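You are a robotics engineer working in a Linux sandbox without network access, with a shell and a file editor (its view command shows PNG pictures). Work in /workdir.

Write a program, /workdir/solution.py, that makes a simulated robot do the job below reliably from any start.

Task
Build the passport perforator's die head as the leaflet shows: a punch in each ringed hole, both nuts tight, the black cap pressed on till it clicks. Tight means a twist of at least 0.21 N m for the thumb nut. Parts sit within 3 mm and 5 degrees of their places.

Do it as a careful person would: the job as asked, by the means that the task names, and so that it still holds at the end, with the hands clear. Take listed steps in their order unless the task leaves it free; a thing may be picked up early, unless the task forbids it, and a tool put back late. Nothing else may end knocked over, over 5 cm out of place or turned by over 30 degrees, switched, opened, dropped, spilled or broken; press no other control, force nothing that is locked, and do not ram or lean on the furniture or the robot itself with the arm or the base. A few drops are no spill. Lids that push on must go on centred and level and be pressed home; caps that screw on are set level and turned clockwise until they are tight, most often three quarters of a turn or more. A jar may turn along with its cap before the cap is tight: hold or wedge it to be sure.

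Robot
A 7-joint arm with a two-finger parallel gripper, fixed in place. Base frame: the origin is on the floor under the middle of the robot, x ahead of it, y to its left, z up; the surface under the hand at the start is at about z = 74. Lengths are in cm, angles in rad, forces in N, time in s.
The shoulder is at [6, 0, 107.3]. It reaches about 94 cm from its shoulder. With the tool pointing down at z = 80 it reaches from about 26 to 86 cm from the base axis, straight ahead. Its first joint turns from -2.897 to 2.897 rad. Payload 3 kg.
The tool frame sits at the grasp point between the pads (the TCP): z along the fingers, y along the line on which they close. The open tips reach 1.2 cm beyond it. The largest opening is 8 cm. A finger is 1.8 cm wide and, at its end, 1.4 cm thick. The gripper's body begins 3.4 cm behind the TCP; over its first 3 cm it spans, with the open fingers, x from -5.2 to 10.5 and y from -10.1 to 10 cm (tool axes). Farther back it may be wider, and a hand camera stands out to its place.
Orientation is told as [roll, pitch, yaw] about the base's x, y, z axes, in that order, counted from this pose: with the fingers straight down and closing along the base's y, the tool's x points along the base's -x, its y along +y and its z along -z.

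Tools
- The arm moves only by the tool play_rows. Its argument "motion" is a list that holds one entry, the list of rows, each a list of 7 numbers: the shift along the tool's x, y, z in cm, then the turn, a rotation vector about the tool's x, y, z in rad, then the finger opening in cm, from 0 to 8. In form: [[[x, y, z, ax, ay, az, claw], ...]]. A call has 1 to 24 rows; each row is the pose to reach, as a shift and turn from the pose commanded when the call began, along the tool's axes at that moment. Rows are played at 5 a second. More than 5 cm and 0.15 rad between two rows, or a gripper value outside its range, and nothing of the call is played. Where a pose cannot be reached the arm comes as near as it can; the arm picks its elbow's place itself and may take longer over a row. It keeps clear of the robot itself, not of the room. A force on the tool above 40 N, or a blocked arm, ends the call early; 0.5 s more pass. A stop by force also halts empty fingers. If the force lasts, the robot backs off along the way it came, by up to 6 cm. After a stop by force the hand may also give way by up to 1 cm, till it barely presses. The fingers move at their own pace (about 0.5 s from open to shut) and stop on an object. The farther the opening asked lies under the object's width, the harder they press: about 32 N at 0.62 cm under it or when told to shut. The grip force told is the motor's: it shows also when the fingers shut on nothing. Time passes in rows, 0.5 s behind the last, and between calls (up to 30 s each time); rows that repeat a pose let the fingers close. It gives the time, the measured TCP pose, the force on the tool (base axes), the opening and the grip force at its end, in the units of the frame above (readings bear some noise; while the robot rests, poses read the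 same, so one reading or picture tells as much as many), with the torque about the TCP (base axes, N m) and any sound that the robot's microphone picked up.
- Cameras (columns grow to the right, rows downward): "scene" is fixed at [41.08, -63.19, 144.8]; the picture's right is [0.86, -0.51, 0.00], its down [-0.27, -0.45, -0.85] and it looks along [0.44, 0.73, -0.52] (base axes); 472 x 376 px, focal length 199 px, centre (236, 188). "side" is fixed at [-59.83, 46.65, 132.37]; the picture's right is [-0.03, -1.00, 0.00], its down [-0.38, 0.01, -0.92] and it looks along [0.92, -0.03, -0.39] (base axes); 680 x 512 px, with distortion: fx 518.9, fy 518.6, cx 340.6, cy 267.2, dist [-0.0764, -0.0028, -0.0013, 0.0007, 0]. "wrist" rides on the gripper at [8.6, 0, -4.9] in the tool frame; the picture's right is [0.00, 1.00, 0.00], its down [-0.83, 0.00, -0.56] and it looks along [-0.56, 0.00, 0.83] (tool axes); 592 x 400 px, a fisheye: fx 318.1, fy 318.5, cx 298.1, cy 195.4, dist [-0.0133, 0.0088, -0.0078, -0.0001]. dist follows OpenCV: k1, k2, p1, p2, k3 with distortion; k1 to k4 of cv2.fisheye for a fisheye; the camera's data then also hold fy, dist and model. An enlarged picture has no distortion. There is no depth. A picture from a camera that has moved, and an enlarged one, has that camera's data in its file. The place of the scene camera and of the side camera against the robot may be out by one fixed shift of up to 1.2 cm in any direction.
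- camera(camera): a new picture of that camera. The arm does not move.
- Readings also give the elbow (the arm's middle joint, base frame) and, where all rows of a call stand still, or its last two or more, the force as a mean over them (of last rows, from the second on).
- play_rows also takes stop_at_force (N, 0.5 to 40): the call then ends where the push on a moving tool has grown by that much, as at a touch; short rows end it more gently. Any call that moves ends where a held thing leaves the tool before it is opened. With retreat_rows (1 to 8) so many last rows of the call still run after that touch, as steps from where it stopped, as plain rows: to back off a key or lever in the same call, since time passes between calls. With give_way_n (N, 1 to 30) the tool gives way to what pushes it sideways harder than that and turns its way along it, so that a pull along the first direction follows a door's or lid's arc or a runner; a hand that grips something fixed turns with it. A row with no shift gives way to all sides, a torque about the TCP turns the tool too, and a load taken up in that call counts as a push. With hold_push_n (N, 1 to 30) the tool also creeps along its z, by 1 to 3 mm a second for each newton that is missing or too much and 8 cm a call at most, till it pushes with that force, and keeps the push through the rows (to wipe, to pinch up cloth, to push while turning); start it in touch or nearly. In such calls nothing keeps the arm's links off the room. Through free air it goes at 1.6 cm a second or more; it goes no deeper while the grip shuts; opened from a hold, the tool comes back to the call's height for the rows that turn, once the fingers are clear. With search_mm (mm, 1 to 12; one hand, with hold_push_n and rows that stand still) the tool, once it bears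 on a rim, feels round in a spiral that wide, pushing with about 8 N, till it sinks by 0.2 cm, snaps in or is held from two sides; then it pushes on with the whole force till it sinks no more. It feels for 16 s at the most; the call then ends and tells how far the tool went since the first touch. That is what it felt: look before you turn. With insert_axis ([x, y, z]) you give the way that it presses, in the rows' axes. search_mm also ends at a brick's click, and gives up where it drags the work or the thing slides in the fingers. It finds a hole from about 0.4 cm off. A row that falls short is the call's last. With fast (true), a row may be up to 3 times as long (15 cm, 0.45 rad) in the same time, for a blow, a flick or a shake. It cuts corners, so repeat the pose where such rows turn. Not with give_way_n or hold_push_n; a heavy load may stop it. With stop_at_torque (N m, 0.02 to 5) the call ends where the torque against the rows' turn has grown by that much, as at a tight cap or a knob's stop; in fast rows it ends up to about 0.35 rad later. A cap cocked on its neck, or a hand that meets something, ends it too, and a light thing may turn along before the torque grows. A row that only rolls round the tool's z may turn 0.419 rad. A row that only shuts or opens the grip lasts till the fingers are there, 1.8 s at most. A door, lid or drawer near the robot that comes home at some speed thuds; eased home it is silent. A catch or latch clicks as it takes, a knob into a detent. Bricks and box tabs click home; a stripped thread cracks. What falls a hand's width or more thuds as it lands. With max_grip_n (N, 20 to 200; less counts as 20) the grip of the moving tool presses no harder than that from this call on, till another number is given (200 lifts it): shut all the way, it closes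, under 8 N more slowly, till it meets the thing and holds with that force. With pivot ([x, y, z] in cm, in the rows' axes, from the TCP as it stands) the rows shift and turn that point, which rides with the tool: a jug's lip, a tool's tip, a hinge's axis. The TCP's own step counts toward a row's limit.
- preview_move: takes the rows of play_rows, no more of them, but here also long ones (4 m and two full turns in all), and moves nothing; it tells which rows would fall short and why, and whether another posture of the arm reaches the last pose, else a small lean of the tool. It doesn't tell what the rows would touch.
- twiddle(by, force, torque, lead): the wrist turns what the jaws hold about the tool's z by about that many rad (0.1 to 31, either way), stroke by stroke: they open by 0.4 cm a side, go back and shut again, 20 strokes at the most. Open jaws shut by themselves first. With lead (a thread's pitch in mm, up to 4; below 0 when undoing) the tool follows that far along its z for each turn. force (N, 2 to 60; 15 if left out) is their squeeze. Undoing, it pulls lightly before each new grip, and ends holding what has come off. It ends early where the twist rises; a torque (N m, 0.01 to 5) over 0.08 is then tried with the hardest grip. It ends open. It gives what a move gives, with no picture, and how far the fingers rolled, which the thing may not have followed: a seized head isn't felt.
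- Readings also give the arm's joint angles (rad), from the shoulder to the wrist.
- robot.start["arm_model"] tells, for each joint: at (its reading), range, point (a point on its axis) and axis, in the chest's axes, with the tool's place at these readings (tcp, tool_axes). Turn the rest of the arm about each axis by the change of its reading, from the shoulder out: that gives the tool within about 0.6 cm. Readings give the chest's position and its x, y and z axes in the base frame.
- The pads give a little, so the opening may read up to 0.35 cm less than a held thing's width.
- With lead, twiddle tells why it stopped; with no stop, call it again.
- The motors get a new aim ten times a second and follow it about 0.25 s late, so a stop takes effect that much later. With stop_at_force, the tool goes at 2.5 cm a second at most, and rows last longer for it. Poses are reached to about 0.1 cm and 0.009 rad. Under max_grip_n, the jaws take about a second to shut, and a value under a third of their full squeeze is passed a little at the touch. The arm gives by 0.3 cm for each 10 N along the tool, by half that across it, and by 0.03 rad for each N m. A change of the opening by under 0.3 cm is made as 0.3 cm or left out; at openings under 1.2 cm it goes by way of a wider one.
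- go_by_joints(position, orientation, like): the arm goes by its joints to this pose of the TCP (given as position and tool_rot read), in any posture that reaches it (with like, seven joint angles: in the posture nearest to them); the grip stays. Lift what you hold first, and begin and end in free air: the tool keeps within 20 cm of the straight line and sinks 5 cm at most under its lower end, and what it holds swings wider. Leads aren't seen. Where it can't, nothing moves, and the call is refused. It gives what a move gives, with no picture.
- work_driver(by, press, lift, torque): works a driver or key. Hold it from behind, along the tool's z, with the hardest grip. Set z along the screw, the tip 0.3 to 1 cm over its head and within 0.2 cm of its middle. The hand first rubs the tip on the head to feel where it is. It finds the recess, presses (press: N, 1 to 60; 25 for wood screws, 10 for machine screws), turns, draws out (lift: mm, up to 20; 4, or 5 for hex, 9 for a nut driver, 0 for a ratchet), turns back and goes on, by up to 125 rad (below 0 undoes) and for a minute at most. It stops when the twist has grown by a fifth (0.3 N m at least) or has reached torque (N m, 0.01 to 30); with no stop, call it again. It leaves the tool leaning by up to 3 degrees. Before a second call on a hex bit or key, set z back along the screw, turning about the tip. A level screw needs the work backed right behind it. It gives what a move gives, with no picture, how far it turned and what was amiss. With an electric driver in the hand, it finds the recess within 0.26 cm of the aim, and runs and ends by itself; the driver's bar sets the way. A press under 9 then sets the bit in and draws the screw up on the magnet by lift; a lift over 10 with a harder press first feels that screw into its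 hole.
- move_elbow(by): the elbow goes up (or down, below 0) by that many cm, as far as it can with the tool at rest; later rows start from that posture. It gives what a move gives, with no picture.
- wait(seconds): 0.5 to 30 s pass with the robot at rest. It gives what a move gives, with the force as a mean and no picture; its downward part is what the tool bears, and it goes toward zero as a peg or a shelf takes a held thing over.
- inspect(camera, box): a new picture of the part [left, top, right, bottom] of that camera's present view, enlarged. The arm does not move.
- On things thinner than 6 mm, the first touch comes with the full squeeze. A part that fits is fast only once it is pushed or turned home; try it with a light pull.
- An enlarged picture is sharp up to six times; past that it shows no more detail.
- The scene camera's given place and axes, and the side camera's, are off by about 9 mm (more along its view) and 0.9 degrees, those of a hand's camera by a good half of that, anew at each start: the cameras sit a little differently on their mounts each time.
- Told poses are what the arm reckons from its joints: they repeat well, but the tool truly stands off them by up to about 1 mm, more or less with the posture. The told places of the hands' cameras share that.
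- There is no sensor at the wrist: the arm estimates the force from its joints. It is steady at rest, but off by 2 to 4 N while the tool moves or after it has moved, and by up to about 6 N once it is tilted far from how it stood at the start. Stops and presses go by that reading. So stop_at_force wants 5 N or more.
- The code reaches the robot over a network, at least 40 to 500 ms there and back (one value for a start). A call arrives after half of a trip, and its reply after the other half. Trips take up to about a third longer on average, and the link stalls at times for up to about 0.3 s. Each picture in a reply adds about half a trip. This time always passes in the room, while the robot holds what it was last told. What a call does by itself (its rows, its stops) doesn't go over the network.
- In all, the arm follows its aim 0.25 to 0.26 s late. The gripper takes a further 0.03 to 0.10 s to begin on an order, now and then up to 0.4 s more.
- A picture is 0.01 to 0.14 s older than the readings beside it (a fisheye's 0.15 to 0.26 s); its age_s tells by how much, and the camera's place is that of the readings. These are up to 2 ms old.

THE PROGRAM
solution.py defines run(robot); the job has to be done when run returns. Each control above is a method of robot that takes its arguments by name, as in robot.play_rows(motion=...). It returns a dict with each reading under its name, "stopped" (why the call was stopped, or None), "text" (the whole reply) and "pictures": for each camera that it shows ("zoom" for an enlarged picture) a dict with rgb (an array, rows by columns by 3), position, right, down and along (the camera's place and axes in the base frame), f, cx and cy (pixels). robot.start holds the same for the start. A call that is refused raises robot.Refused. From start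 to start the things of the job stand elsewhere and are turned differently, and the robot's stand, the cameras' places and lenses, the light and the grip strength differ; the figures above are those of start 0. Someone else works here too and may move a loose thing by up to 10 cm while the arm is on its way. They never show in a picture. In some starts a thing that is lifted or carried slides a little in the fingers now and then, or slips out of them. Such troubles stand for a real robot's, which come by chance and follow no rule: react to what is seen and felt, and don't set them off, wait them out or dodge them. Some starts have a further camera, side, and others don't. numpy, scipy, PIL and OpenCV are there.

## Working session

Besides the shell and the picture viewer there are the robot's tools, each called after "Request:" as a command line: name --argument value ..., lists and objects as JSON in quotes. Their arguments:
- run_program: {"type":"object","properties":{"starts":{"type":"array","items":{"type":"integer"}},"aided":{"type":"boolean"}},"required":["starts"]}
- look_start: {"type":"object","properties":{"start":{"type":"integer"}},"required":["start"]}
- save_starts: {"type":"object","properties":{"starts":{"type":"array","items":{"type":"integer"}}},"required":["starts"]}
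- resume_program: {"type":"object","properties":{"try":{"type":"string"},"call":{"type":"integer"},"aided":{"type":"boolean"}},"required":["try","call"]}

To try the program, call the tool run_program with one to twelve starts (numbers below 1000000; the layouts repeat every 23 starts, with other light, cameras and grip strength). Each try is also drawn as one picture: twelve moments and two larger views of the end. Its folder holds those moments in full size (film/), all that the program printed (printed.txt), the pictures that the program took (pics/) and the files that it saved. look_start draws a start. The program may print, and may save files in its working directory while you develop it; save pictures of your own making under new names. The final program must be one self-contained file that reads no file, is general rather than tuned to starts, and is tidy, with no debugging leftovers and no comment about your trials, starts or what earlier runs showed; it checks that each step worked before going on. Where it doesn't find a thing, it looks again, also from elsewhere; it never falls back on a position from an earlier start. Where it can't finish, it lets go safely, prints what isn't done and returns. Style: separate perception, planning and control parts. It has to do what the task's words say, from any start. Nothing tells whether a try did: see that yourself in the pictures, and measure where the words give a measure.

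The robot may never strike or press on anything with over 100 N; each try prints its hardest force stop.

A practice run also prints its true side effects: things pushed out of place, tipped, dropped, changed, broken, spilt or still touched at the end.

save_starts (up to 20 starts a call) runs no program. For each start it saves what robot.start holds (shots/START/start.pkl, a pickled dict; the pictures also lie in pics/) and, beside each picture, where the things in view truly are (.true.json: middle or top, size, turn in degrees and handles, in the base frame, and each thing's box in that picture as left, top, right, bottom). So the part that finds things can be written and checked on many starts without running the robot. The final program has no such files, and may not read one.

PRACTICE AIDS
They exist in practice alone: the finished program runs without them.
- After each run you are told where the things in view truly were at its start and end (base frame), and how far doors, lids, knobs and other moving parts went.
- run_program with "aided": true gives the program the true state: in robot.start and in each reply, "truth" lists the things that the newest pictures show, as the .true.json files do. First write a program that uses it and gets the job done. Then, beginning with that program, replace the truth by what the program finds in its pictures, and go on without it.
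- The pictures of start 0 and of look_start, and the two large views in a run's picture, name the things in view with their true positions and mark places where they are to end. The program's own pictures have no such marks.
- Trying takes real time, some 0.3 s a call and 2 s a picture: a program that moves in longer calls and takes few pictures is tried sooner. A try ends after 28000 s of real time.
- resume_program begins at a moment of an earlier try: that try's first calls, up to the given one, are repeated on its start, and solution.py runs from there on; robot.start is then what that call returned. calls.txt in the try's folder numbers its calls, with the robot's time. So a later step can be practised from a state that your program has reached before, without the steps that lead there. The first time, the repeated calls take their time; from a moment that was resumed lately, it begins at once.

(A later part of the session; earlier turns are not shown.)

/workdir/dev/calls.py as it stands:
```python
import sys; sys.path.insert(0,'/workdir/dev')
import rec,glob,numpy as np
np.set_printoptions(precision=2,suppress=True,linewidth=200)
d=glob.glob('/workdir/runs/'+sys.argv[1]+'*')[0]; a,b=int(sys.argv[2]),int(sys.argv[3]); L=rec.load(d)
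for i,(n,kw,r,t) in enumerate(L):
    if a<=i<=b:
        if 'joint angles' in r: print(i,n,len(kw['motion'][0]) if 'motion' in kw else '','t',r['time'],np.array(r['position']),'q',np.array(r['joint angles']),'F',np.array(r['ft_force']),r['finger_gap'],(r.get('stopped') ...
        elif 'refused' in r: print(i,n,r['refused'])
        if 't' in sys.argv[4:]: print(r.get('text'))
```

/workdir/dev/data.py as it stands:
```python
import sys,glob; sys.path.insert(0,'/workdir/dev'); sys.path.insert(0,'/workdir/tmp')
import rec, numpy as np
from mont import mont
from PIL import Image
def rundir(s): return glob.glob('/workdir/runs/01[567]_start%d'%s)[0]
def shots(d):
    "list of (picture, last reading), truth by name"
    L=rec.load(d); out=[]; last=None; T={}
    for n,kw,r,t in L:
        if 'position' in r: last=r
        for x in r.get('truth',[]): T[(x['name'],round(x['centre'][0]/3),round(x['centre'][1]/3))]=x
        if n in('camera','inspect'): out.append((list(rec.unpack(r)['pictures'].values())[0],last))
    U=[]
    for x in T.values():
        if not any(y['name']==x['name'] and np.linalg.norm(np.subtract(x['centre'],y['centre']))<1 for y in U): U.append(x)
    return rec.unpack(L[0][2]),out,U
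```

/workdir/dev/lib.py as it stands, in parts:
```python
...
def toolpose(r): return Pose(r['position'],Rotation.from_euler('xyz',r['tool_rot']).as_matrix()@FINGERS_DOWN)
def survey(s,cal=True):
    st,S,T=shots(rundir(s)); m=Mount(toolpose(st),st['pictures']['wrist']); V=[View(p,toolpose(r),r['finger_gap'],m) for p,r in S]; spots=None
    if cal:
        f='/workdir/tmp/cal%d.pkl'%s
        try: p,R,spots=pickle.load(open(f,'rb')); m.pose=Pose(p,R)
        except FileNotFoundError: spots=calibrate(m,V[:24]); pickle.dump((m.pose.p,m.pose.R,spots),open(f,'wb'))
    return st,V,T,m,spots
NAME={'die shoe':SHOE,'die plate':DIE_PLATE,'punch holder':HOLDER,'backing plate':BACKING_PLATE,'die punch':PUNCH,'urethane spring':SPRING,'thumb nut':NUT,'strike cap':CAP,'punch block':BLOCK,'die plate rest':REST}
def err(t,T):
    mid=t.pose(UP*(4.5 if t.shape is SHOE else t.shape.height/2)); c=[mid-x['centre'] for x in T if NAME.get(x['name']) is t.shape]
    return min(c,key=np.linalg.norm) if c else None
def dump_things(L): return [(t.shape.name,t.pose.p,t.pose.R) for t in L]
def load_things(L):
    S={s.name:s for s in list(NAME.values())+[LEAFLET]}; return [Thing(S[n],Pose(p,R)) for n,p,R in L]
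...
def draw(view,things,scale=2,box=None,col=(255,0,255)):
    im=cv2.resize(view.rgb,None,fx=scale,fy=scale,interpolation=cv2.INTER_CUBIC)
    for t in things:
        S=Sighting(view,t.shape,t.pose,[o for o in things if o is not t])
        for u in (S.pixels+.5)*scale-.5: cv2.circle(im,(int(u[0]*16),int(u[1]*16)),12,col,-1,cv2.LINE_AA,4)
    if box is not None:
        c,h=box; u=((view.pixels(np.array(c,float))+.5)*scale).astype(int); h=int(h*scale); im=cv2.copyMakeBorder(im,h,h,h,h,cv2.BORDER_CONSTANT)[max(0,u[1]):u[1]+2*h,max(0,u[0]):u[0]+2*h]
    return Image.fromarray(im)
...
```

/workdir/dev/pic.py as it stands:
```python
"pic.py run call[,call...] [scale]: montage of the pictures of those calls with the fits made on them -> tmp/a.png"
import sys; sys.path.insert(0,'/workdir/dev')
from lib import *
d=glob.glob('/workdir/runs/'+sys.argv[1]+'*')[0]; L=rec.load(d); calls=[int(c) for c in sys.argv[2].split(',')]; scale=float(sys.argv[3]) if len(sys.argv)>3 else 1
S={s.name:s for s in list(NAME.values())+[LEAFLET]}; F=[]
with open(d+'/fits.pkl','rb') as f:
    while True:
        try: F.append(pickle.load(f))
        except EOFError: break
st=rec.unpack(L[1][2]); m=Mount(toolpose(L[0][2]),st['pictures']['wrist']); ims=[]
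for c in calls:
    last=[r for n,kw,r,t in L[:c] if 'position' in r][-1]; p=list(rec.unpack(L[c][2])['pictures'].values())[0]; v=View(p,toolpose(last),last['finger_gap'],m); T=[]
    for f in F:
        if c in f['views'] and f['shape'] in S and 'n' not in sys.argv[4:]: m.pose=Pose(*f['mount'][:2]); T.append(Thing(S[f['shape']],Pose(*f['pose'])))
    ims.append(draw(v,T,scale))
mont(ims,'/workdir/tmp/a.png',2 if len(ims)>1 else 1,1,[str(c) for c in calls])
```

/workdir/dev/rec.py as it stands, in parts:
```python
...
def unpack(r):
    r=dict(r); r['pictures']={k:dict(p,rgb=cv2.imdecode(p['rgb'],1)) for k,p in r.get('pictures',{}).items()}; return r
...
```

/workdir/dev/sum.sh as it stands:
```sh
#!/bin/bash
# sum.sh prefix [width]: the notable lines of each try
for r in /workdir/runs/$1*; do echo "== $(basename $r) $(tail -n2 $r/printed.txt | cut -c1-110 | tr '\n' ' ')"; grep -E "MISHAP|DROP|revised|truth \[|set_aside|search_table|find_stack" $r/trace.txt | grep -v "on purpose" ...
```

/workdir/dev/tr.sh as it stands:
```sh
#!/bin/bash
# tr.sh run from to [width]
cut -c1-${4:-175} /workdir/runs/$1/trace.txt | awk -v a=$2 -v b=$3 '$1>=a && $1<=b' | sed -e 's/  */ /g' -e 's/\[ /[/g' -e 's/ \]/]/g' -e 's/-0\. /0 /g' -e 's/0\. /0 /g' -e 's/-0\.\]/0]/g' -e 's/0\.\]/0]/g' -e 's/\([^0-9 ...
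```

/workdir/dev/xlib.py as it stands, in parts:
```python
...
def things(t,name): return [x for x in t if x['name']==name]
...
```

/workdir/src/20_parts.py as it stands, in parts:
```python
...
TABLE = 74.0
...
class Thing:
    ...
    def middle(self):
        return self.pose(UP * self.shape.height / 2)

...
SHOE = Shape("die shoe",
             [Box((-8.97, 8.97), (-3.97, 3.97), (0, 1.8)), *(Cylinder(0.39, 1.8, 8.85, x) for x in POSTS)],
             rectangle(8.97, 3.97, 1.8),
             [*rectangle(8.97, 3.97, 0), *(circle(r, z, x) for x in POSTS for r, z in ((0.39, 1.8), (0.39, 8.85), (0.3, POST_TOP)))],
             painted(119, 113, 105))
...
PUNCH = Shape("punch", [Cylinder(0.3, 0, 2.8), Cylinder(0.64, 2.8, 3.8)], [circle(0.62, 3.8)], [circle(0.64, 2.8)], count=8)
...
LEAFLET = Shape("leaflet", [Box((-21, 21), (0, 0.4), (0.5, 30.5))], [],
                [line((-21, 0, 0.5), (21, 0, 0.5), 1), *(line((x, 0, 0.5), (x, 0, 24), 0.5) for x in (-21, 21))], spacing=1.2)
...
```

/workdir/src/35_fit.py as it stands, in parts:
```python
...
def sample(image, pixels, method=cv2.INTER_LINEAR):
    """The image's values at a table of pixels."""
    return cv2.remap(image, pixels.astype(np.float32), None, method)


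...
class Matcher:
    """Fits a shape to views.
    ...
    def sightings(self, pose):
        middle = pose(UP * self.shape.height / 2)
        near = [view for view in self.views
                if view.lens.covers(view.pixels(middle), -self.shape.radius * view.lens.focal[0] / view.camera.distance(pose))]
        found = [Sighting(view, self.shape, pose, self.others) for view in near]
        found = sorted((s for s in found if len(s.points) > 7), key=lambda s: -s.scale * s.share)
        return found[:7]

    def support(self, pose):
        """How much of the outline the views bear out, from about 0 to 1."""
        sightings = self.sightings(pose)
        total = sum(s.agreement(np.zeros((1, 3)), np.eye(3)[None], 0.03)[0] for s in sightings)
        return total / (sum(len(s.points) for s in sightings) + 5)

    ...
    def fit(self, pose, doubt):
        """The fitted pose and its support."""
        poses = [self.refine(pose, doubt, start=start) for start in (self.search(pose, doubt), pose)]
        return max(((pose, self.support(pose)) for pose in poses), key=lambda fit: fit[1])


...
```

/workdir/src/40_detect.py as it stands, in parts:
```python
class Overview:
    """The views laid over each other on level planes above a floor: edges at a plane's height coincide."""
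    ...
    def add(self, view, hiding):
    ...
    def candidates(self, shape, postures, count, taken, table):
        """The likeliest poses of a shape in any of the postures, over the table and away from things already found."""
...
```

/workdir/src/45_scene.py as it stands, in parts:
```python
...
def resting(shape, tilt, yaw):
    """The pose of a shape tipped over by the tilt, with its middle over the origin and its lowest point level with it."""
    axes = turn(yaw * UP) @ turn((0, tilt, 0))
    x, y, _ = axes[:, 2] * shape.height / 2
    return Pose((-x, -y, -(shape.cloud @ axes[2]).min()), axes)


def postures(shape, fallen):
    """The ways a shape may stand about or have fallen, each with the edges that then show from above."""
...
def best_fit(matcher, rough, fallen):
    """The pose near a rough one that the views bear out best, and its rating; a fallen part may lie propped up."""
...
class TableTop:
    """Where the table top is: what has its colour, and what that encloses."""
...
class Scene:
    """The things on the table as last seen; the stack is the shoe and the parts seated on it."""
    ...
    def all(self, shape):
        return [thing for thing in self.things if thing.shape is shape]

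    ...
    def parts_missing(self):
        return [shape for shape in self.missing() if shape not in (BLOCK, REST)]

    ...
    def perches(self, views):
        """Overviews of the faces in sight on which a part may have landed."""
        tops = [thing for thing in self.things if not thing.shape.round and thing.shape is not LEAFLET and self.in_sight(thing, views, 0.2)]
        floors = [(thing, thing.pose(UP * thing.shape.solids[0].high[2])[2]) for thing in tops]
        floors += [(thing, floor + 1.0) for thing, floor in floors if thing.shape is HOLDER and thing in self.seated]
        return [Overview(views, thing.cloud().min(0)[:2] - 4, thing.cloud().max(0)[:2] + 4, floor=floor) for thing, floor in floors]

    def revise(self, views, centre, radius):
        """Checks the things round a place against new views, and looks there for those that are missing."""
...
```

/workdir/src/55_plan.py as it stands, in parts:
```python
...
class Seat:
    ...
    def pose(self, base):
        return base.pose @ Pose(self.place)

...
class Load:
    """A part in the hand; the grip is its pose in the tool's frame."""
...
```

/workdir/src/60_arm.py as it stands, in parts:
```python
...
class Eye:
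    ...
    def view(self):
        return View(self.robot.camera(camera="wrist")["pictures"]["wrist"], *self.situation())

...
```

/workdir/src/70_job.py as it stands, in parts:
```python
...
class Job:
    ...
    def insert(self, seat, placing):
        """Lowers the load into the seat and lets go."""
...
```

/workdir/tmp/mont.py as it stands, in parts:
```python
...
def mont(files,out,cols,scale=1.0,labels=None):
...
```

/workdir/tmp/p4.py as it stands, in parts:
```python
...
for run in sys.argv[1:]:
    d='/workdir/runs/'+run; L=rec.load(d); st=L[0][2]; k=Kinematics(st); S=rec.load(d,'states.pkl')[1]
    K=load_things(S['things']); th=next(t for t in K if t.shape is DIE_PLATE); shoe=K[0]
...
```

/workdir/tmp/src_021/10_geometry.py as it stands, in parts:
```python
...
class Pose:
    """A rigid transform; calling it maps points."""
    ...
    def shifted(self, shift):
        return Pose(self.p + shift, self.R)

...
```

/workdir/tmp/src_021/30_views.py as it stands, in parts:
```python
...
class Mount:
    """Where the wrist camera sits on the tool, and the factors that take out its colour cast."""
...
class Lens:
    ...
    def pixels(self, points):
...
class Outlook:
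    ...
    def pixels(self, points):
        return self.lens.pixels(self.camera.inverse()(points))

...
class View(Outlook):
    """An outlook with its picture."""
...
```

```bash
cd /workdir && export OMP_NUM_THREADS=1 OPENBLAS_NUM_THREADS=1 && ls runs/023_start9; tail -5 runs/023_start9/printed.txt | cut -c1-300; python dev/calls.py 023_start9 367 367 t | cut -c1-400; dev/tr.sh 023_start11 94 142 | grep -v "chk\|stack"
```

```text
calls.txt
film
film.png
fits.pkl
log.pkl
pics
printed.txt
solution.py
states.pkl
trace.txt
Stopped, as dev stop. Not done: seat a thumb nut, seat a thumb nut, run down thumb nut 1, run down thumb nut 2, tighten thumb nut 1, tighten thumb nut 2, seat a cap, press the cap home.
calls 371 sim 797 real 1130 cpu 153 drops 3 MB 214
367 play_rows 1 t 792.5 [52.88 58.89 83.03] q [ 0.97  0.94 -0.1   1.25  0.1   0.95 -1.73] F [ 0.2 -1.5 -0.7] 2.4 stopped in row 1: the force on the tool passed its limit at 40 N (the 
time: 792.5
position: [52.88, 58.89, 83.03]
tool_rot: [-0.002, 0.007, 2.588]
ft_force: [0.2, -1.5, -0.7]
mean force: [0.47, -3.64, -0.62]
wrist_torque: [0.24, 0.15, -0.08]
finger_gap: 2.4
finger_force: 0.1
joint angles: [0.974, 0.942, -0.105, 1.251, 0.096, 0.949, -1.733]
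elbow: [23.81, 24.6, 119.29]
joints allow a turn about the tool's z of: [4.014, -2.094]
chest position: [0.02, -0.01, 107.3]
chest axes: [[1.0, 0.0, 0.0], [0.0, 1.0, 0.0], [0.0, 0.0, 1.0]]
stops so far: 1, the hardest at 40 N
stopped in row 1: the force on the tool passed its limit at 40 N (the readings are from after the stop); the commanded pose is now the measured one
 94 190.1 fit punch holder .74 d [.02 -.1 -.08] [-.02 .01 0] err [.03 -.04 -.07]
 94 190.1 fit backing plate .76 d [.01 .01 -.17] [0 -.01 0] err [.02 .11 -.17]
 94 190.1 fit plate rest .74 d [.09 -.05 0] [0 0 0] err 
 94 190.1 fit punch .61 d [.04 -.04 0] [0 0 0] err [.02 0 0]
 94 190.1 revised: gone | new spring@[42.82 70.9 75.]T1.57 err [-.01 .08 .1] | missing []
 94 190.1 > fill spring[7. 0 2.4] 
 94 190.1 > pick spring@[42.82 70.9 75.]T1.57 .
 94 190.1 > pick spring@[42.82 70.9 75.]T1.57 .
 95 200.2 went [42.22 71.32 82.06]/[-1.04 0 .26] e [-.06 .04 .05] q [-.47 1.18 .37 2.03]
 96 200.2 fit spring .86 d [-.05 .03 0] [0 0 0] err [-.06 .11 .1]
 96 200.2 > take spring@[42.77 70.93 75.]T1.57 w2.0 [42.23 71.32 76.01]/[-1.04 0 .26]
 98 205.6 feel e [.05 .02 -.05] 
 99 206.7 fingers .0 1.75
 100 208.1 > sight spring[7. 0 2.4]
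 100 208.1 = None grip [-.64 -.05 1.09]/[-2.08 .28 -2.08]
 100 208.1 > set_aside .
 101 208.1 load spring .83 d [.01 -.03 -.03] [0 0 0] err [.03 .01 -.03]
 101 208.1 load spring .83 d [.04 -.01 -.02] [0 0 0] err [.03 0 -.03]
 101 208.1 load spring .83 d [.01 -.03 -.04] [0 .01 0] err [.03 0 -.03]
 103 221.8 went [18.39 53.16 82.15]/[1.34 .01 0] e [0 .01 .03] q [.07 2.23 -.06 .04]
 104 227.0 feel e [0 -.05 .01] 
 104 227.0 > release 6.00
 105 228.1 fingers 3.0 3.05
 106 229.5 > pick spring@[17.99 51.36 75.]T1.57 .
 107 238.2 went [18.07 51.7 81.7]/[1.34 -.4 0] e [.02 .06 -.04] q [-.04 2.5 -.09 .08]
 108 238.2 fit spring .92 d [.08 -.08 0] [0 0 .02] err [.03 -.1 .1]
 108 238.2 > take spring@[18.07 51.28 75.]T1.57 w2.0 [18.13 51.57 75.74]/[1.36 -.39 0]
 110 250.6 feel e [-.02 .01 -.01] 
 111 251.6 fingers .0 1.77
 112 253.0 > sight spring[7. 0 2.4]
 114 260.8 went [34.99 58.28 86.8]/[-3.14 1.18 -.01] e [-.06 -.01 .08] q [0 1.9 -1.53 -.66]
 116 260.8 load spring .83 d [.06 -.01 -.08] [0 0 0] err [-.03 -.02 .07]
 116 260.8 load spring .83 d [.06 -.03 -.08] [0 0 0] err [-.03 -.02 .08]
 116 260.8 load spring .95 d [.11 0 -.3] [0 -.19 0] err [.27 -.01 -.13]
 117 264.5 went [35.01 58.81 87.33]/[2.46 .99 -.01] e [-.02 .01 .02] q [.09 1.39 -.91 -.75]
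 119 264.5 load spring .95 d [0 0 -.01] [0 0 0] err [.16 -.12 -.29]
 119 264.5 load spring .95 d [.01 0 -.01] [0 0 -.02] err [.17 -.11 -.29]
 119 264.5 load spring .95 d [0 0 -.01] [0 0 -.01] err [.16 -.11 -.29]
 119 264.5 = drop .00 [35.7 58.35 78.94]/[2.46 0 0] grip [.31 0 .79]/[0 -.99 0]
 119 264.5 > insert spring[7. 0 2.4] drop .00 [35.7 58.35 78.94]/[2.46 0 0]
 122 268.4 lined [.02 .01 .19] [-.04 0 .03]
 123 270.2 feel e [.01 -.02 6.37] stopped in row 6: the force on the tool changed by
 123 270.2 > wiggle
 125 276.3 feel e [-.06 0 6.35] stopped in row 3: the force on the tool changed by
 125 276.3 > wiggle
 127 282.4 feel e [.02 .01 6.34] stopped in row 3: the force on the tool changed by
 127 282.4 > wiggle
 128 287.2 MISHAP the spring doesn't go home
 128 287.2 > recover None
 129 288.1 > fill spring[7. 0 2.4] 
 129 288.1 > sight spring[7. 0 2.4]
 130 289.7 went [35.06 58.86 87.23]/[2.46 .98 -.01] e [0 -.01 -.09] q [.09 1.39 -.91 -.74]
 132 289.7 load spring .11 d [0 0 0] [0 0 0] err [.21 -.15 -.29]
 132 289.7 load spring .94 d [0 0 .01] [0 0 0] err [.21 -.15 -.28]
 132 289.7 load spring .93 d [0 0 .01] [-.01 .01 0] err [.2 -.16 -.28]
 132 289.7 = drop .00 [35.67 58.34 78.93]/[2.46 0 0] grip [.32 0 .78]/[0 -.99 0]
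 132 289.7 > insert spring[7. 0 2.4] drop .00 [35.67 58.34 78.93]/[2.46 0 0]
 135 293.5 lined [-.03 -.03 .28] [.01 .04 -.04]
 136 295.4 feel e [-.04 -.01 6.45] stopped in row 6: the force on the tool changed by
 136 295.4 > wiggle
 138 301.7 feel e [-.06 .06 6.38] stopped in row 3: the force on the tool changed by
 138 301.7 > wiggle
 140 307.8 feel e [.02 .02 6.38] stopped in row 3: the force on the tool changed by
 140 307.8 > wiggle
 141 312.6 MISHAP the spring doesn't go home
 141 312.6 > recover None
 142 313.4 > fill spring[7. 0 2.4] 
 142 313.4 > sight spring[7. 0 2.4]
```

```bash
cd /workdir && export OMP_NUM_THREADS=1 OPENBLAS_NUM_THREADS=1 && python dev/pic.py 023_start11 116,119 1
```

```text
(no output)
```

View /workdir/tmp/a.png

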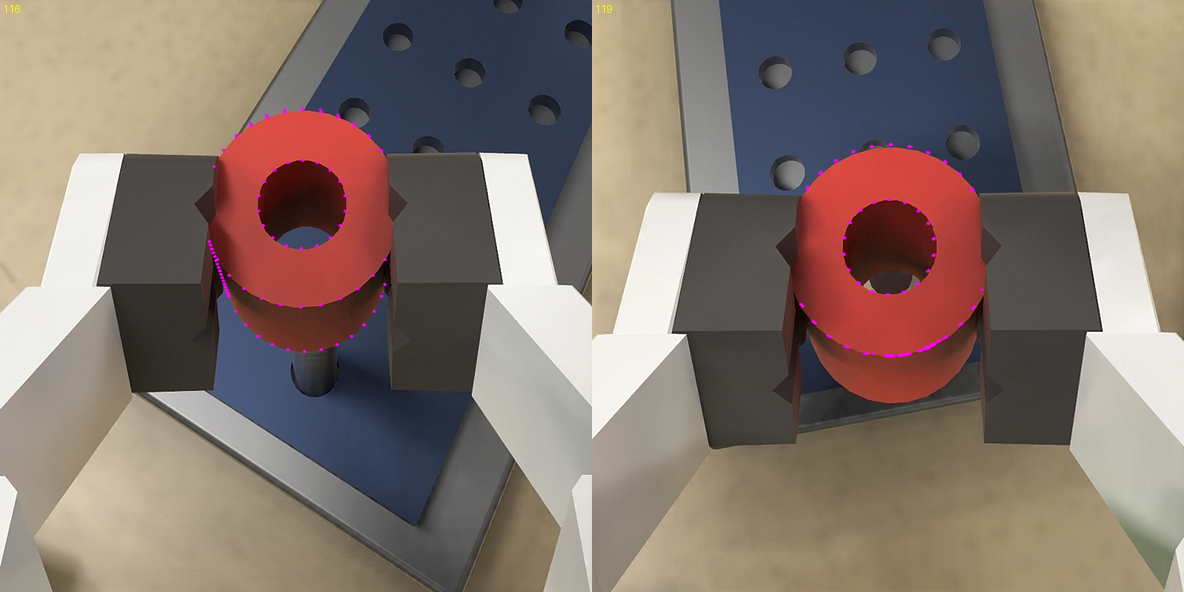

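```bash
cd /workdir && dev/sum.sh 023_start6 150; dev/sum.sh 023_start21 150 | head -14; dev/sum.sh 023_start14 150 | head -24; dev/sum.sh 023_start22 150 | head -12; dev/sum.sh 023_start7 150 | head -12
```

```text
== 023_start6 Stopped, as things have moved round the punch. Not done: seat a punch, seat a punch, seat a punch, seat a back calls 472 sim 1137 real 1444 cpu 348 drops 7 MB 217 
90 DROP spring u 1.12 [38.22 56.98 86.85]/[-1.85 0. -0.]
102 new spring@[17.39 43.24 75.]T1.57 err [0.01 -0.11 0.1]
131 DROP punch holder u 0.23 [23.55 69.54 87.97]/[2.33 0. 0.]
142 new punch holder@[21.69 69.92 75.38] err [-0.11 -0.08 -0.02]
164 DROP punch u 0.18 [55.01 51.68 87.16]/[1.31 0. 0.]
175 new punch@[26.52 54.68 75.7]T1.45 err [-22.06 17.79 0.03]
199 DROP punch u 0.18 [68.5 23.44 85.2]/[1.01 0. 0.]
212 new punch@[43.21 44.54 76.66]T1.45 err [-3.8 7.06 0.99]
234 MISHAP things have moved round the punch
244 revised: gone punch@[26.52 54.68 75.7]T1.45 | new punch@[34.81 54.07 80.18]T1.45 err [-2.05 2.05 1.4]
246 MISHAP things have moved round the punch
256 revised: gone punch@[43.21 44.54 76.66]T1.45 punch@[34.81 54.07 80.18]T1.45 | new punch@[32.2 70.93 75.63]T1.45 err [-6.11 18.02 -3.14] punch@[12.
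258 MISHAP things have moved round the punch
268 revised: gone punch@[32.2 70.93 75.63]T1.45 | new punch@[37.36 58.73 76.02]T1.45 err [-1.05 4.48 -2.75]
275 DROP punch u 0.48 [46.59 43.2 87.56]/[2.38 0. -0.]
287 new punch@[55.68 51.97 74.3]T1.45 err [-0.24 -0.11 0.03]
310 DROP punch u 0.45 [51.83 31.85 87.2]/[1.2 -0. -0.]
321 new punch@[50.58 39.85 74.3]T1.45 err [-0.08 -0.08 0.03]
359 MISHAP things have moved round the punch
370 revised: gone punch@[12.88 43.88 74.3]T1.45 | new punch@[34.43 53.74 76.54]T1.63 err [-2.22 1.64 -2.57]
373 MISHAP things have moved round the punch
384 revised: gone punch@[55.68 51.97 74.3]T1.45 | new punch@[42.27 54.73 76.34]T1.58 err [1.68 2.32 -2.68]
384 MISHAP the punch can't be grasped
394 revised: gone punch@[37.36 58.73 76.02]T1.45 punch@[34.43 53.74 76.54]T1.63 punch@[42.27 54.73 76.34]T1.58 | new punch@[47.99 41.24 74.3]T1.45 err
404 > set_aside .
419 DROP punch u 0.63 [43.98 46.88 85.17]/[1.34 0.69 -0.]
432 revised: gone punch@[55.76 52.59 74.46]T1.76 | new punch@[44.06 70.48 75.65]T1.67 err [2.33 17.52 -3.54] punch@[25.74 54.05 75.7]T1.45 err [-12.1 
435 MISHAP things have moved round the punch
444 revised: gone punch@[25.74 54.05 75.7]T1.45 | new punch@[44.26 49.41 75.7]T1.45 err [2.99 1.1 -3.07]
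444 MISHAP the punch can't be grasped
454 revised: gone punch@[31.87 71.62 74.3]T1.45 punch@[44.06 70.48 75.65]T1.67 | new punch@[46.06 44.45 76.67]T1.45 err [0.56 1.17 2.39] punch@[42.25 
457 MISHAP things have moved round the punch
467 revised: gone punch@[44.26 49.41 75.7]T1.45 punch@[46.06 44.45 76.67]T1.45 punch@[42.25 47.98 79.53]T1.61 | new punch@[45.48 43.28 74.3]T1.45 err 
470 MISHAP things have moved round the punch
== 023_start21 Stopped, as the die plate can't be grasped. Not done: seat a die plate, seat a spring, seat a spring, seat a p calls 184 sim 413 real 735 cpu 167 drops 1 MB 211 
58 DROP die plate u 0.24 [18.4 43.06 85.78]/[2.49 0. -0.1]
69 new die plate@[14.09 42.53 73.99] err [-0.11 0.03 -0.01]
76 MISHAP the die plate slipped out of the fingers
87 revised: gone punch holder@[24.02 55.16 75.38] plate rest@[23.96 55.07 74.] | new punch holder@[31.63 58.94 75.4] err [0.02 0.04 0.] plate rest@[31
87 truth [([36.6, 48.8, 78.6], 90)]
96 new | missing ['die plate']
96 truth [([36.6, 48.8, 78.6], 90)]
96 > search_table
134 revised: gone backing plate@[29.73 71.43 74.12] | new backing plate@[30.76 74.29 74.03] err [-0.03 -0.09 0.] | missing ['die plate']
134 truth [([36.6, 48.8, 78.6], 90)]
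134 MISHAP no loose die plate is in sight
146 new die plate@[39.27 43.64 73.03]T0.20 err [2.65 -5.21 -5.28]
146 MISHAP the die plate can't be grasped
== 023_start14 The hand isn't clear, as there is no free spot for the punch. calls 334 sim 674 real 1228 cpu 135 drops 4 MB 199 
63 DROP spring u 0.32 [58.27 -7.92 86.88]/[1.31 0. 0.]
74 new spring@[58.19 -7.96 74.] err [0.09 0.04 0.05]
99 DROP spring u 0.75 [63.75 13.87 86.85]/[-1.12 -0. 0.]
110 new spring@[52.09 16.94 75.]T1.57 err [0.04 0.15 0.1]
158 DROP punch u 0.59 [72.36 1.34 87.28]/[-3.14 0.26 -0.]
169 new punch@[86.69 27.87 74.78]T1.47 err [14.85 8.72 0.48]
210 DROP punch u 0.85 [65.94 11.94 85.18]/[1.61 -0. -0.]
223 new punch@[76.25 33.96 74.81]T1.45 err [6.87 14.06 0.53]
244 MISHAP the punch doesn't go home
259 MISHAP the punch doesn't go home
274 MISHAP the punch doesn't go home
287 MISHAP the punch doesn't go home
302 MISHAP the punch doesn't go home
317 MISHAP the punch doesn't go home
332 MISHAP the punch doesn't go home
333 > set_aside
334 MISHAP there is no free spot for the punch
== 023_start22 Stopped, as no loose spring is in sight. Not done: seat a spring, seat a punch holder, seat a punch, seat a pu calls 462 sim 925 real 1174 cpu 230 drops 2 MB 211 
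44 > set_aside .
45 MISHAP there is no free spot for the die plate
65 DROP spring u 0.43 [67.31 30.95 86.91]/[0.81 -0. 0.]
77 new spring@[69.52 30.64 74.] err [0.12 0.04 0.05]
103 DROP spring u 0.77 [52.06 40.99 87.]/[1.47 -0. 0.]
114 new | missing ['spring']
114 truth [([57.1, 36.9, 77.6], 180)]
122 new | missing ['spring']
122 truth [([57.1, 36.9, 77.6], 180)]
122 > search_table
160 new | missing ['spring']
== 023_start7 Stopped, as the spring doesn't go home. Not done: seat a spring, seat a spring, seat a punch holder, seat a pu calls 239 sim 546 real 977 cpu 84 drops 1 MB 204 
65 DROP spring u 1.17 [44.89 22.46 86.84]/[0.96 -0. 0.]
76 new | missing ['spring']
76 truth [([44.9, 22.5, 77.6], 0)]
86 new | missing ['spring']
86 truth [([44.9, 22.5, 77.6], 0)]
86 > search_table
124 new | missing ['spring']
124 truth [([44.9, 22.5, 77.6], 0)]
147 MISHAP the spring doesn't go home
163 MISHAP the spring doesn't go home
176 MISHAP the spring doesn't go home
```

```bash
cd /workdir && export OMP_NUM_THREADS=1 OPENBLAS_NUM_THREADS=1 && cat > dev/corpus.py <<'EOF'
"revise states of earlier tries as offline cases"
from lib import *
_L={}
def log(run):
    if run not in _L: _L.clear(); _L[run]=rec.load('/workdir/runs/'+run)
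    return _L[run]
def states(run,kind='revise'): return [s for s in rec.load('/workdir/runs/'+run,'states.pkl') if s['kind']==kind]
def rebuild(run,S):
    L=log(run); m=Mount(toolpose(L[0][2]),rec.unpack(L[1][2])['pictures']['wrist']); m.pose=Pose(*S['mount'][:2]); m.balance=S['mount'][2]
    sc=Scene(); sc.things=load_things(S['things']); sc.seated=[sc.things[i] for i in S['seated']]; sc.table=TableTop.__new__(TableTop); vars(sc.table).update(S['table'])
    load=None
    if S['load']: t,p,R,w=S['load']; load=Load(load_things([t])[0],Pose(p,R),w); sc.held=[load.thing]
    V=[]; T=[]
    for c in S.get('views',[]):
        last=[r for n,kw,r,t in L[:c] if 'position' in r][-1]; V.append(View(list(rec.unpack(L[c][2])['pictures'].values())[0],toolpose(last),last['finger_gap'],m,load))
        for x in L[c][2].get('truth') or []:
            if not any(y['name']==x['name'] and np.linalg.norm(np.subtract(y['centre'],x['centre']))<.3 for y in T): T.append(x)
    return sc,V,T,m
def unknown(sc,T):
    "true things that the scene doesn't have"
    return [x for x in T if x['name'] in NAME and NAME[x['name']] is not SHOE and not any(np.linalg.norm(t.middle-x['centre'])<.6 for t in sc.all(NAME[x['name']]))]
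EOF
cat > tmp/c1.py <<'EOF'
import sys; sys.path.insert(0,'/workdir/dev')
import lib
from corpus import *
_bf=lib.best_fit; G={}
def bf(matcher,rough,fallen):
    p,r=_bf(matcher,rough,fallen); t=Thing(matcher.shape,p); e=err(t,G['T']); G['out'].append((matcher.shape.name,r,e is not None and np.linalg.norm(e)<.45,t,matcher)); return p,r
lib.best_fit=bf
for run in sys.argv[1:]:
    seen=set()
    for S in states(run):
        if len(S['views'])>6: continue
        sc,V,T,m=rebuild(run,S); U=unknown(sc,T); key=tuple(np.round([x['centre'] for x in U]).ravel())+tuple(np.round(S['centre']/5))
        if not sc.parts_missing() or key in seen: continue
        seen.add(key); G.update(T=T,out=[]); old=list(sc.things); sc.revise(V,S['centre'],S['radius']); o=sorted(G['out'],key=lambda x:-x[1])
        print(run[4:],S['n'],'truth',*['%s%s/%d d%.0f'%(x['name'][-6:],np.round(x['centre'],1),x['tilt'],np.linalg.norm((x['centre']-S['centre'])[:2])) for x in U],'| T',*['%.2f'%x[1] for x in o if x[2]][:2],'| F',*['%.2f z%.1f'%(x[1],x[3].middle[2]-74) for x in o if not x[2]][:3],flush=True)
EOF
(python tmp/c1.py 023_start6 023_start7 023_start12 > tmp/o1 2>&1 &) ; python tmp/c1.py 023_start9 023_start14 023_start22 023_start11 023_start21 > tmp/o2 2>&1; sleep 15; cat tmp/o1 tmp/o2 | sed 's/  */ /g' | cut -c1-230
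```

```text
start6 102 truth spring[16.9 44.5 74.9]/90 d25 | T 0.66 0.45 | F 0.16 z1.4 0.09 z2.8 0.05 z2.9
start6 142 truth holder[21.8 70. 75.9]/0 d9 | T 0.64 0.64 | F 0.29 z1.9 0.29 z1.9 0.28 z1.9
start6 175 truth punch[57.7 52.7 74.5]/82 d10 | T 0.27 | F 0.50 z5.3 0.41 z3.7 0.40 z5.3
start6 212 truth punch[71.5 24.1 74.5]/82 d9 punch[57.7 52.7 74.5]/82 d23 | T 0.48 0.24 | F 0.43 z2.9 0.41 z2.9 0.40 z2.3
start6 287 truth punch[71.5 24.1 74.5]/82 d36 punch[47. 42.9 74.5]/82 d5 punch[57.7 52.7 74.5]/82 d15 | T 0.34 0.31 | F 0.43 z5.2 0.36 z1.1 0.35 z1.2
start6 321 truth punch[51.1 38.1 74.5]/82 d3 punch[71.5 24.1 74.5]/82 d28 punch[47. 42.9 74.5]/82 d5 | T 0.33 | F 0.41 z5.1 0.39 z1.4 0.35 z1.6
start6 432 truth punch[71.5 24.1 74.5]/82 d36 punch[45.7 41.4 74.5]/82 d6 | T 0.30 0.30 | F 0.40 z0.1 0.38 z5.3 0.33 z1.9
start7 76 truth spring[44.9 22.5 77.6]/0 d0 | T 0.91 0.83 | F 0.24 z2.0 0.19 z2.2 0.15 z2.7
start7 86 truth spring[44.9 22.5 77.6]/0 d7 | T 0.89 0.81 | F 0.08 z2.7 0.06 z2.7 0.05 z3.3
start12 75 truth spring[43.1 39.5 77.6]/0 d0 | T 0.78 0.78 | F 0.20 z0.5 0.16 z1.0 0.13 z2.8
start12 84 truth spring[43.1 39.5 77.6]/0 d7 | T 0.70 0.69 | F 0.10 z2.8 0.08 z3.4 0.07 z3.4
start9 94 truth spring[65.9 51.8 75.2]/0 d9 | T 0.90 0.74 | F 0.17 z2.2 0.16 z1.0 0.08 z1.0
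start9 131 truth spring[61.8 28.3 74.9]/90 d24 | T 0.68 0.46 | F 0.28 z1.0 0.17 z2.6 0.13 z2.4
start9 149 truth spring[65.2 27.2 74.9]/90 d3 | T 0.53 0.19 | F 0.18 z0.8 0.15 z3.4 0.12 z3.4
start9 228 truth punch[43.3 44.6 74.5]/82 d15 | T 0.34 | F 0.44 z1.5 0.32 z0.5 0.30 z1.1
start14 74 truth spring[58.1 -8. 75.2]/0 d7 | T 0.90 0.84 | F 0.10 z2.2 0.09 z2.0 0.09 z3.4
start14 110 truth spring[53.2 17.3 74.9]/90 d12 | T 0.52 0.29 | F 0.20 z2.2 0.13 z2.8 0.11 z3.3
start14 169 truth punch[70.2 18.2 74.5]/82 d12 | T | F 0.59 z1.0 0.40 z0.8 0.36 z0.5
start14 223 truth punch[66. 11.8 79. ]/0 d0 punch[70.2 18.2 74.5]/82 d8 | T | F 0.49 z1.4 0.42 z0.8 0.40 z1.3
start22 77 truth spring[69.4 30.6 75.2]/0 d8 | T 0.90 0.16 | F 0.25 z2.3 0.25 z2.3 0.09 z1.0
start22 114 truth spring[57.1 36.9 77.6]/180 d7 | T 0.82 0.07 | F 0.09 z3.4 0.09 z2.4 0.09 z2.8
start22 122 truth spring[57.1 36.9 77.6]/180 d1 | T 0.88 0.13 | F 0.15 z2.4 0.09 z2.3 0.07 z3.4
start11 94 truth spring[42.2 71.9 74.9]/90 d15 | T 0.73 0.63 | F 0.09 z2.8 0.08 z2.7 0.07 z1.0
start21 69 truth plate[14.2 42.5 74.3]/0 d11 | T 0.66 0.66 | F 0.39 z0.3 0.38 z0.3 0.28 z0.3
start21 87 truth plate[36.6 48.8 78.6]/90 d3 holder[31.6 58.9 75.9]/0 d9 plate[30.8 74.4 74.8]/0 d24 | T 0.55 | F 0.70 z0.7 0.43 z0.7 0.37 z-0.1
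start21 96 truth plate[36.6 48.8 78.6]/90 d7 plate[30.8 74.4 74.8]/0 d33 | T | F 0.48 z0.7 0.45 z-0.2 0.35 z1.0
start21 146 truth plate[36.6 48.8 78.6]/90 d7 | T | F 0.47 z0.7 0.37 z-0.5 0.29 z-0.7
```

```bash
cd /workdir && export OMP_NUM_THREADS=1 OPENBLAS_NUM_THREADS=1 && cat > tmp/c2.py <<'EOF'
import sys; sys.path.insert(0,'/workdir/dev')
from corpus import *
ims=[]
for run,n in (('023_start6',175),('023_start6',321),('023_start9',228),('023_start14',169),('023_start14',223)):
    S=[s for s in states(run) if s['n']==n][0]; sc,V,T,m=rebuild(run,S); x=min((x for x in unknown(sc,T) if x['tilt']>45),key=lambda x:np.linalg.norm((x['centre']-S['centre'])[:2])); print(x)
    ims+=[draw(v,[],4,(x['centre'],32)) for v in V[:4]]
mont(ims,'/workdir/tmp/a.png',4,1,['']*20)
EOF
python tmp/c2.py | cut -c1-250
```

```text
{'name': 'die punch', 'centre': [57.7, 52.7, 74.5], 'size': [1.3, 1.3, 3.8], 'yaw': 68.0, 'tilt': 82, 'foot_top_z': [73.5, 75.5]}
{'name': 'die punch', 'centre': [51.1, 38.1, 74.5], 'size': [1.3, 1.3, 3.8], 'yaw': -169.0, 'tilt': 82, 'foot_top_z': [73.5, 75.6]}
{'name': 'die punch', 'centre': [43.3, 44.6, 74.5], 'size': [1.3, 1.3, 3.8], 'yaw': 172.0, 'tilt': 82, 'foot_top_z': [73.5, 75.5]}
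{'name': 'die punch', 'centre': [70.2, 18.2, 74.5], 'size': [1.3, 1.3, 3.8], 'yaw': 34.0, 'tilt': 82, 'foot_top_z': [73.5, 75.5]}
{'name': 'die punch', 'centre': [70.2, 18.2, 74.5], 'size': [1.3, 1.3, 3.8], 'yaw': 34.0, 'tilt': 82, 'foot_top_z': [73.5, 75.5]}
```

View /workdir/tmp/a.png

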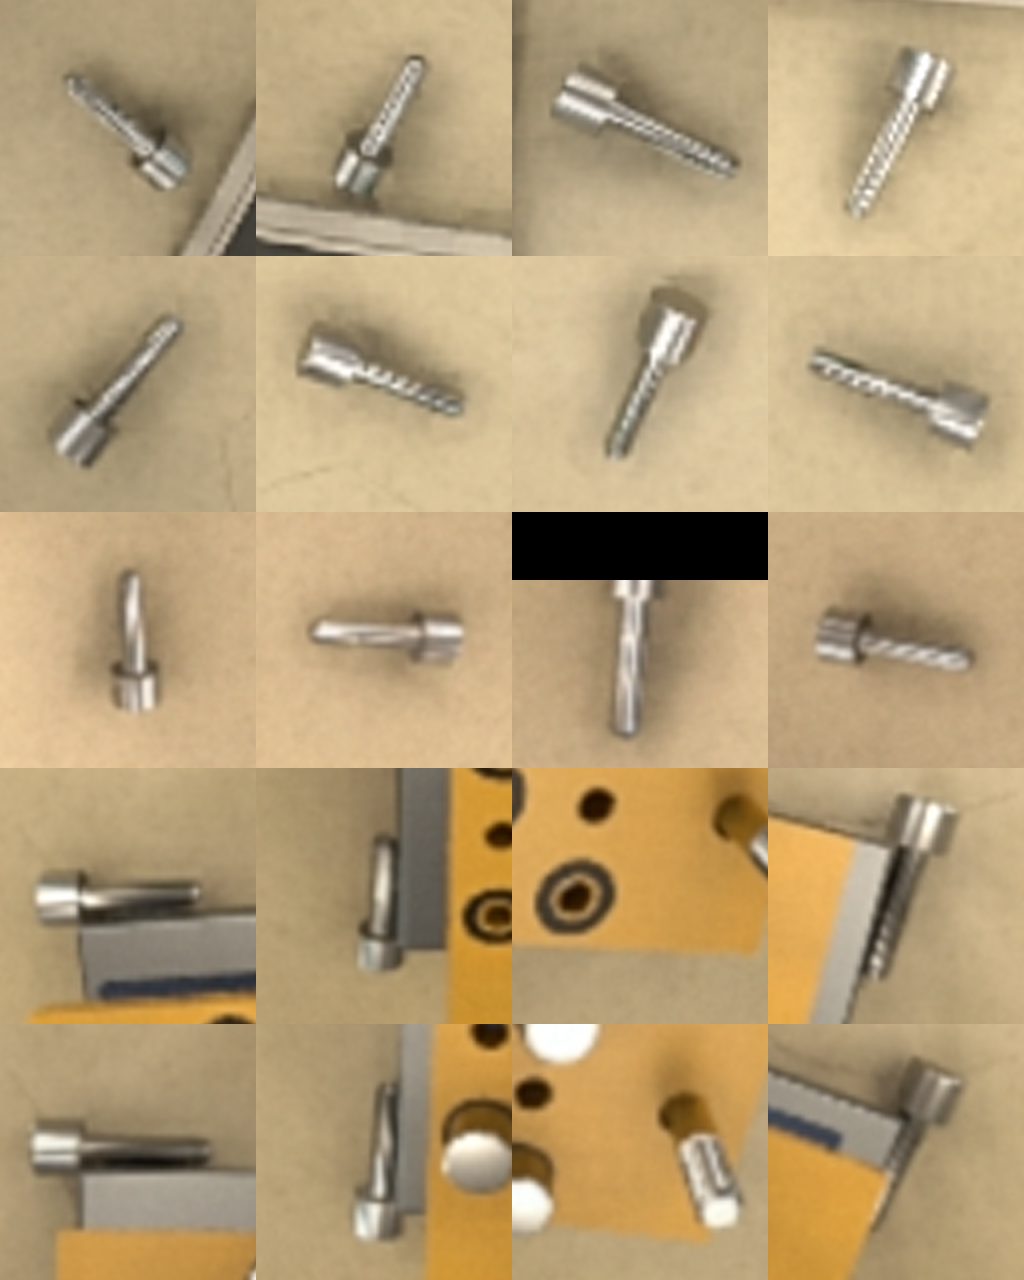

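```bash
cd /workdir && export OMP_NUM_THREADS=1 OPENBLAS_NUM_THREADS=1 && cat > tmp/c3.py <<'EOF'
import sys; sys.path.insert(0,'/workdir/dev')
import lib
from corpus import *
D=[]
for run,ns in (('023_start6',(175,212,287,321,432)),('023_start9',(228,)),('023_start14',(169,223))):
  for S in states(run):
    if S['n'] not in ns: continue
    sc,V,T,m=rebuild(run,S); sc.things=[t for t in sc.things if t.shape is not PUNCH or t in sc.seated or (t.pose.tilt<.1)]
    c,r=S['centre'],S['radius']; low,high=np.maximum(c[:2]-r-14,sc.table.low),np.minimum(c[:2]+r+14,sc.table.high); M=Matcher(PUNCH,V,sc.things); U=unknown(sc,T); tr=[]
    for x in U:
        if x['name']=='die punch' and x['tilt']>45 and np.linalg.norm((x['centre']-c)[:2])<26:
            ps=[resting(PUNCH,np.radians(82),np.radians(x['yaw'])+k*np.pi/2) for k in range(4)]+[resting(PUNCH,np.radians(82),y) for y in np.arange(24)*np.pi/12]
            f=[M.fit(p.shifted((*x['centre'][:2],TABLE)),(.1,.1,0,0,0,.08)) for p in ps]; k=int(np.argmax([s for _,s in f])); tr.append(f[k][0]); print(run,S['n'],k,f[k][1],x['yaw'],np.degrees(np.arctan2(*f[k][0].R[1::-1,2])))
    O=[Overview(V,low,high,sc.all(LEAFLET)),*sc.perches(V)]
    R=[p for o in O for ly in (False,True) for p in o.candidates(PUNCH,postures(PUNCH,ly),6,sc.things,sc.table)]
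    F=sorted((best_fit(M,p,True) for p in R),key=lambda f:-f[1]); F=[p for p,_ in F if all(np.linalg.norm(Thing(PUNCH,p).middle-x['centre'])>1.5 for x in U)][:10]
    D.append((run,S['n'],dump_things(sc.things),[(p.p,p.R) for p in tr],[(p.p,p.R) for p in F]))
pickle.dump(D,open('/workdir/tmp/punchset.pkl','wb'))
ims=[]
for run,n,K,tr,F in D:
    S=[s for s in states(run) if s['n']==n][0]; sc,V,T,m=rebuild(run,S)
    for p in F[:3]:
        t=Thing(PUNCH,Pose(*p)); v=Matcher(PUNCH,V,load_things(K)).sightings(t.pose)[0].view; ims.append(draw(v,[t],2,(t.middle,48)))
mont(ims,'/workdir/tmp/a.png',6,1,['']*len(ims))
EOF
python tmp/c3.py | cut -c1-250
```

```text
023_start6 175 5 0.27416062930346363 68.0 17.15692365024929
023_start6 212 9 0.2575345030845839 146.0 78.91358398921443
023_start6 212 6 0.36957851956128474 68.0 15.015410495455843
023_start6 287 11 0.3254763844644091 -147.0 116.35864186553268
023_start6 287 5 0.33134205207573064 68.0 17.108040458035333
023_start6 321 23 0.3359113869337309 -169.0 -76.47273919192762
023_start6 321 12 0.31120642079531646 -147.0 121.75084544955132
023_start6 321 5 0.3225189819399825 68.0 16.422889985781495
023_start6 432 22 0.2961881795640092 -162.0 -87.20592892324572
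023_start6 432 5 0.34645121179838917 68.0 17.042143232240853
023_start9 228 19 0.33473701493975083 172.0 -134.55553094240878
023_start14 169 10 0.37056989073578633 34.0 90.11944979969238
023_start14 223 10 0.40931772567287444 34.0 89.45106575970446
```

View /workdir/tmp/a.png

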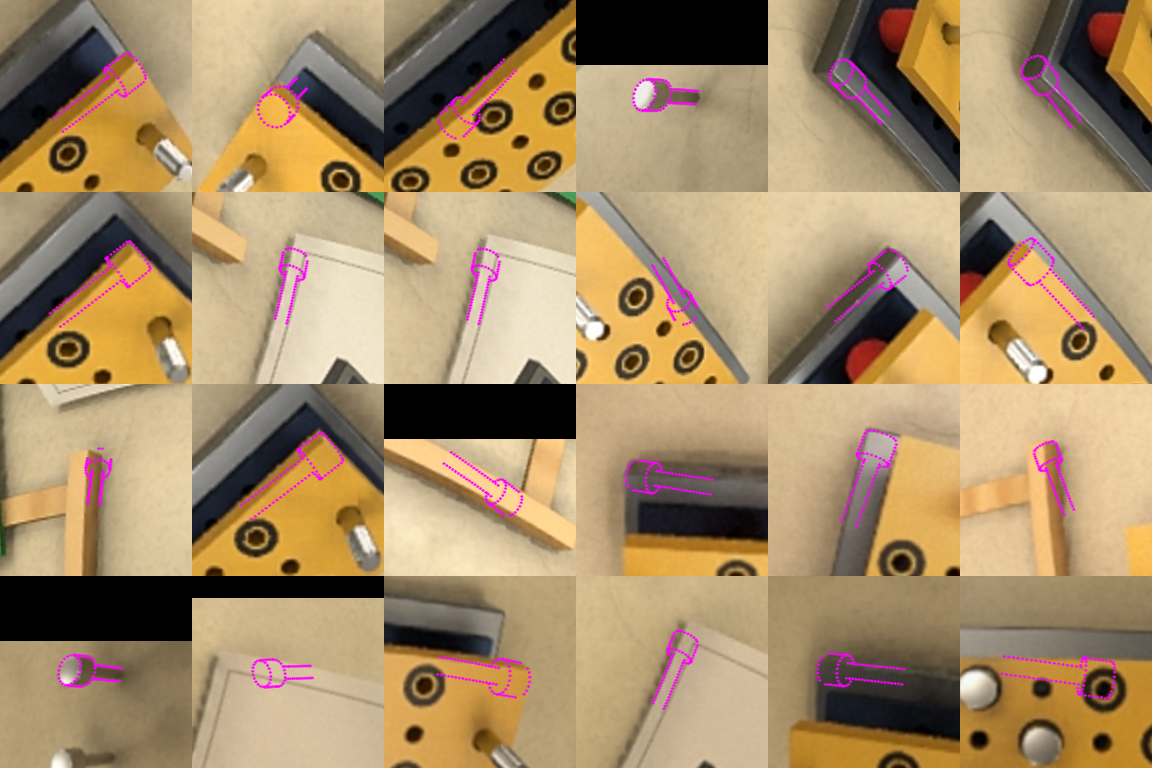

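```bash
cd /workdir && export OMP_NUM_THREADS=1 OPENBLAS_NUM_THREADS=1 && cat > tmp/c4.py <<'EOF'
import sys; sys.path.insert(0,'/workdir/dev')
import lib
from corpus import *
D=pickle.load(open('/workdir/tmp/punchset.pkl','rb')); ef=lib.edge_field
def comp(g):
    def f(rgb):
        x=rgb.astype(np.float32); l=cv2.transform(x,np.full((1,3),1/3,np.float32))[...,None]
        return ef(x*(150/(l+20))**g)
    return f
def chroma(w,k):
    def f(rgb):
        x=np.log(rgb.astype(np.float32)+12); l=x.mean(-1,keepdims=True)
        return ef(150*(k*(x-l)+w*l))
    return f
VAR={'cur':ef,'g.6':comp(.6),'g.9':comp(.9),'c.3/2':chroma(.3,2),'c.15/2':chroma(.15,2),'c.1/3':chroma(.1,3),'c.5/3':chroma(.5,3)}
R={k:([],[]) for k in VAR}; cols=[]
for run,n,K,tr,F in D:
    S=[s for s in states(run) if s['n']==n][0]; sc,V,T,m=rebuild(run,S); M=Matcher(PUNCH,V,load_things(K))
    for k,f in VAR.items():
        lib.edge_field=f
        R[k][0].extend(M.support(Pose(*p)) for p in tr); R[k][1].extend(M.support(Pose(*p)) for p in F)
    for p in tr:
        pts=Pose(*p)(np.array([[x,y,z] for z in np.arange(.3,3.7,.2) for x,y in ((.15,0),(-.15,0),(0,.15),(0,-.15))]))
        cols.append(np.vstack([sample(s.view.rgb,s.view.pixels(pts)[None])[0] for s in M.sightings(Pose(*p))])*m.balance)
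for k,(a,b) in R.items(): print(k,np.round(a,2),'F',np.round(np.sort(b)[::-1][:6],2))
for c in cols:
    r=np.log(c+8); print(np.percentile(r[:,0]-r[:,2],(10,50,90)).round(2),np.percentile(r[:,0]-r[:,1],(10,50,90)).round(2),np.percentile(c.mean(1),(10,50,90)).round(0))
EOF
python tmp/c4.py | cut -c1-250
```

```text
cur [0.27 0.26 0.37 0.33 0.33 0.34 0.31 0.32 0.3  0.35 0.33 0.37 0.41] F [0.67 0.65 0.52 0.5  0.49 0.48]
g.6 [0.3  0.26 0.36 0.32 0.36 0.34 0.31 0.35 0.31 0.37 0.35 0.38 0.41] F [0.66 0.55 0.53 0.52 0.52 0.5 ]
g.9 [0.34 0.27 0.31 0.29 0.38 0.29 0.29 0.37 0.29 0.39 0.36 0.36 0.36] F [0.61 0.56 0.55 0.51 0.5  0.5 ]
c.3/2 [0.39 0.32 0.31 0.3  0.41 0.29 0.31 0.4  0.29 0.43 0.37 0.35 0.34] F [0.67 0.59 0.58 0.55 0.54 0.5 ]
c.15/2 [0.4  0.35 0.24 0.26 0.41 0.24 0.27 0.4  0.25 0.43 0.35 0.28 0.28] F [0.61 0.6  0.59 0.55 0.52 0.5 ]
c.1/3 [0.41 0.37 0.2  0.24 0.42 0.22 0.26 0.4  0.24 0.43 0.34 0.24 0.25] F [0.62 0.6  0.59 0.58 0.56 0.5 ]
c.5/3 [0.39 0.32 0.32 0.31 0.42 0.31 0.32 0.41 0.3  0.44 0.38 0.36 0.36] F [0.7  0.62 0.59 0.59 0.54 0.5 ]
[0.13 0.18 0.23] [0.05 0.07 0.09] [106. 144. 177.]
[0.14 0.17 0.32] [0.06 0.07 0.12] [ 73. 122. 167.]
[0.35 0.4  0.43] [0.12 0.14 0.15] [ 71.  88. 108.]
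[0.14 0.2  0.37] [0.06 0.08 0.13] [ 97. 134. 188.]
[0.13 0.16 0.24] [0.05 0.07 0.09] [115. 151. 175.]
[0.12 0.17 0.27] [0.05 0.07 0.09] [101. 143. 191.]
[0.13 0.19 0.33] [0.06 0.08 0.11] [100. 132. 193.]
[0.13 0.17 0.24] [0.06 0.07 0.09] [122. 155. 182.]
[0.13 0.17 0.27] [0.05 0.07 0.1 ] [ 83. 126. 173.]
[0.13 0.17 0.23] [0.05 0.07 0.09] [117. 155. 182.]
[0.09 0.18 0.29] [0.03 0.07 0.11] [ 98. 143. 184.]
[0.08 0.16 0.25] [0.04 0.07 0.1 ] [ 79. 137. 230.]
[0.05 0.18 0.38] [0.02 0.08 0.15] [ 79. 122. 207.]
```

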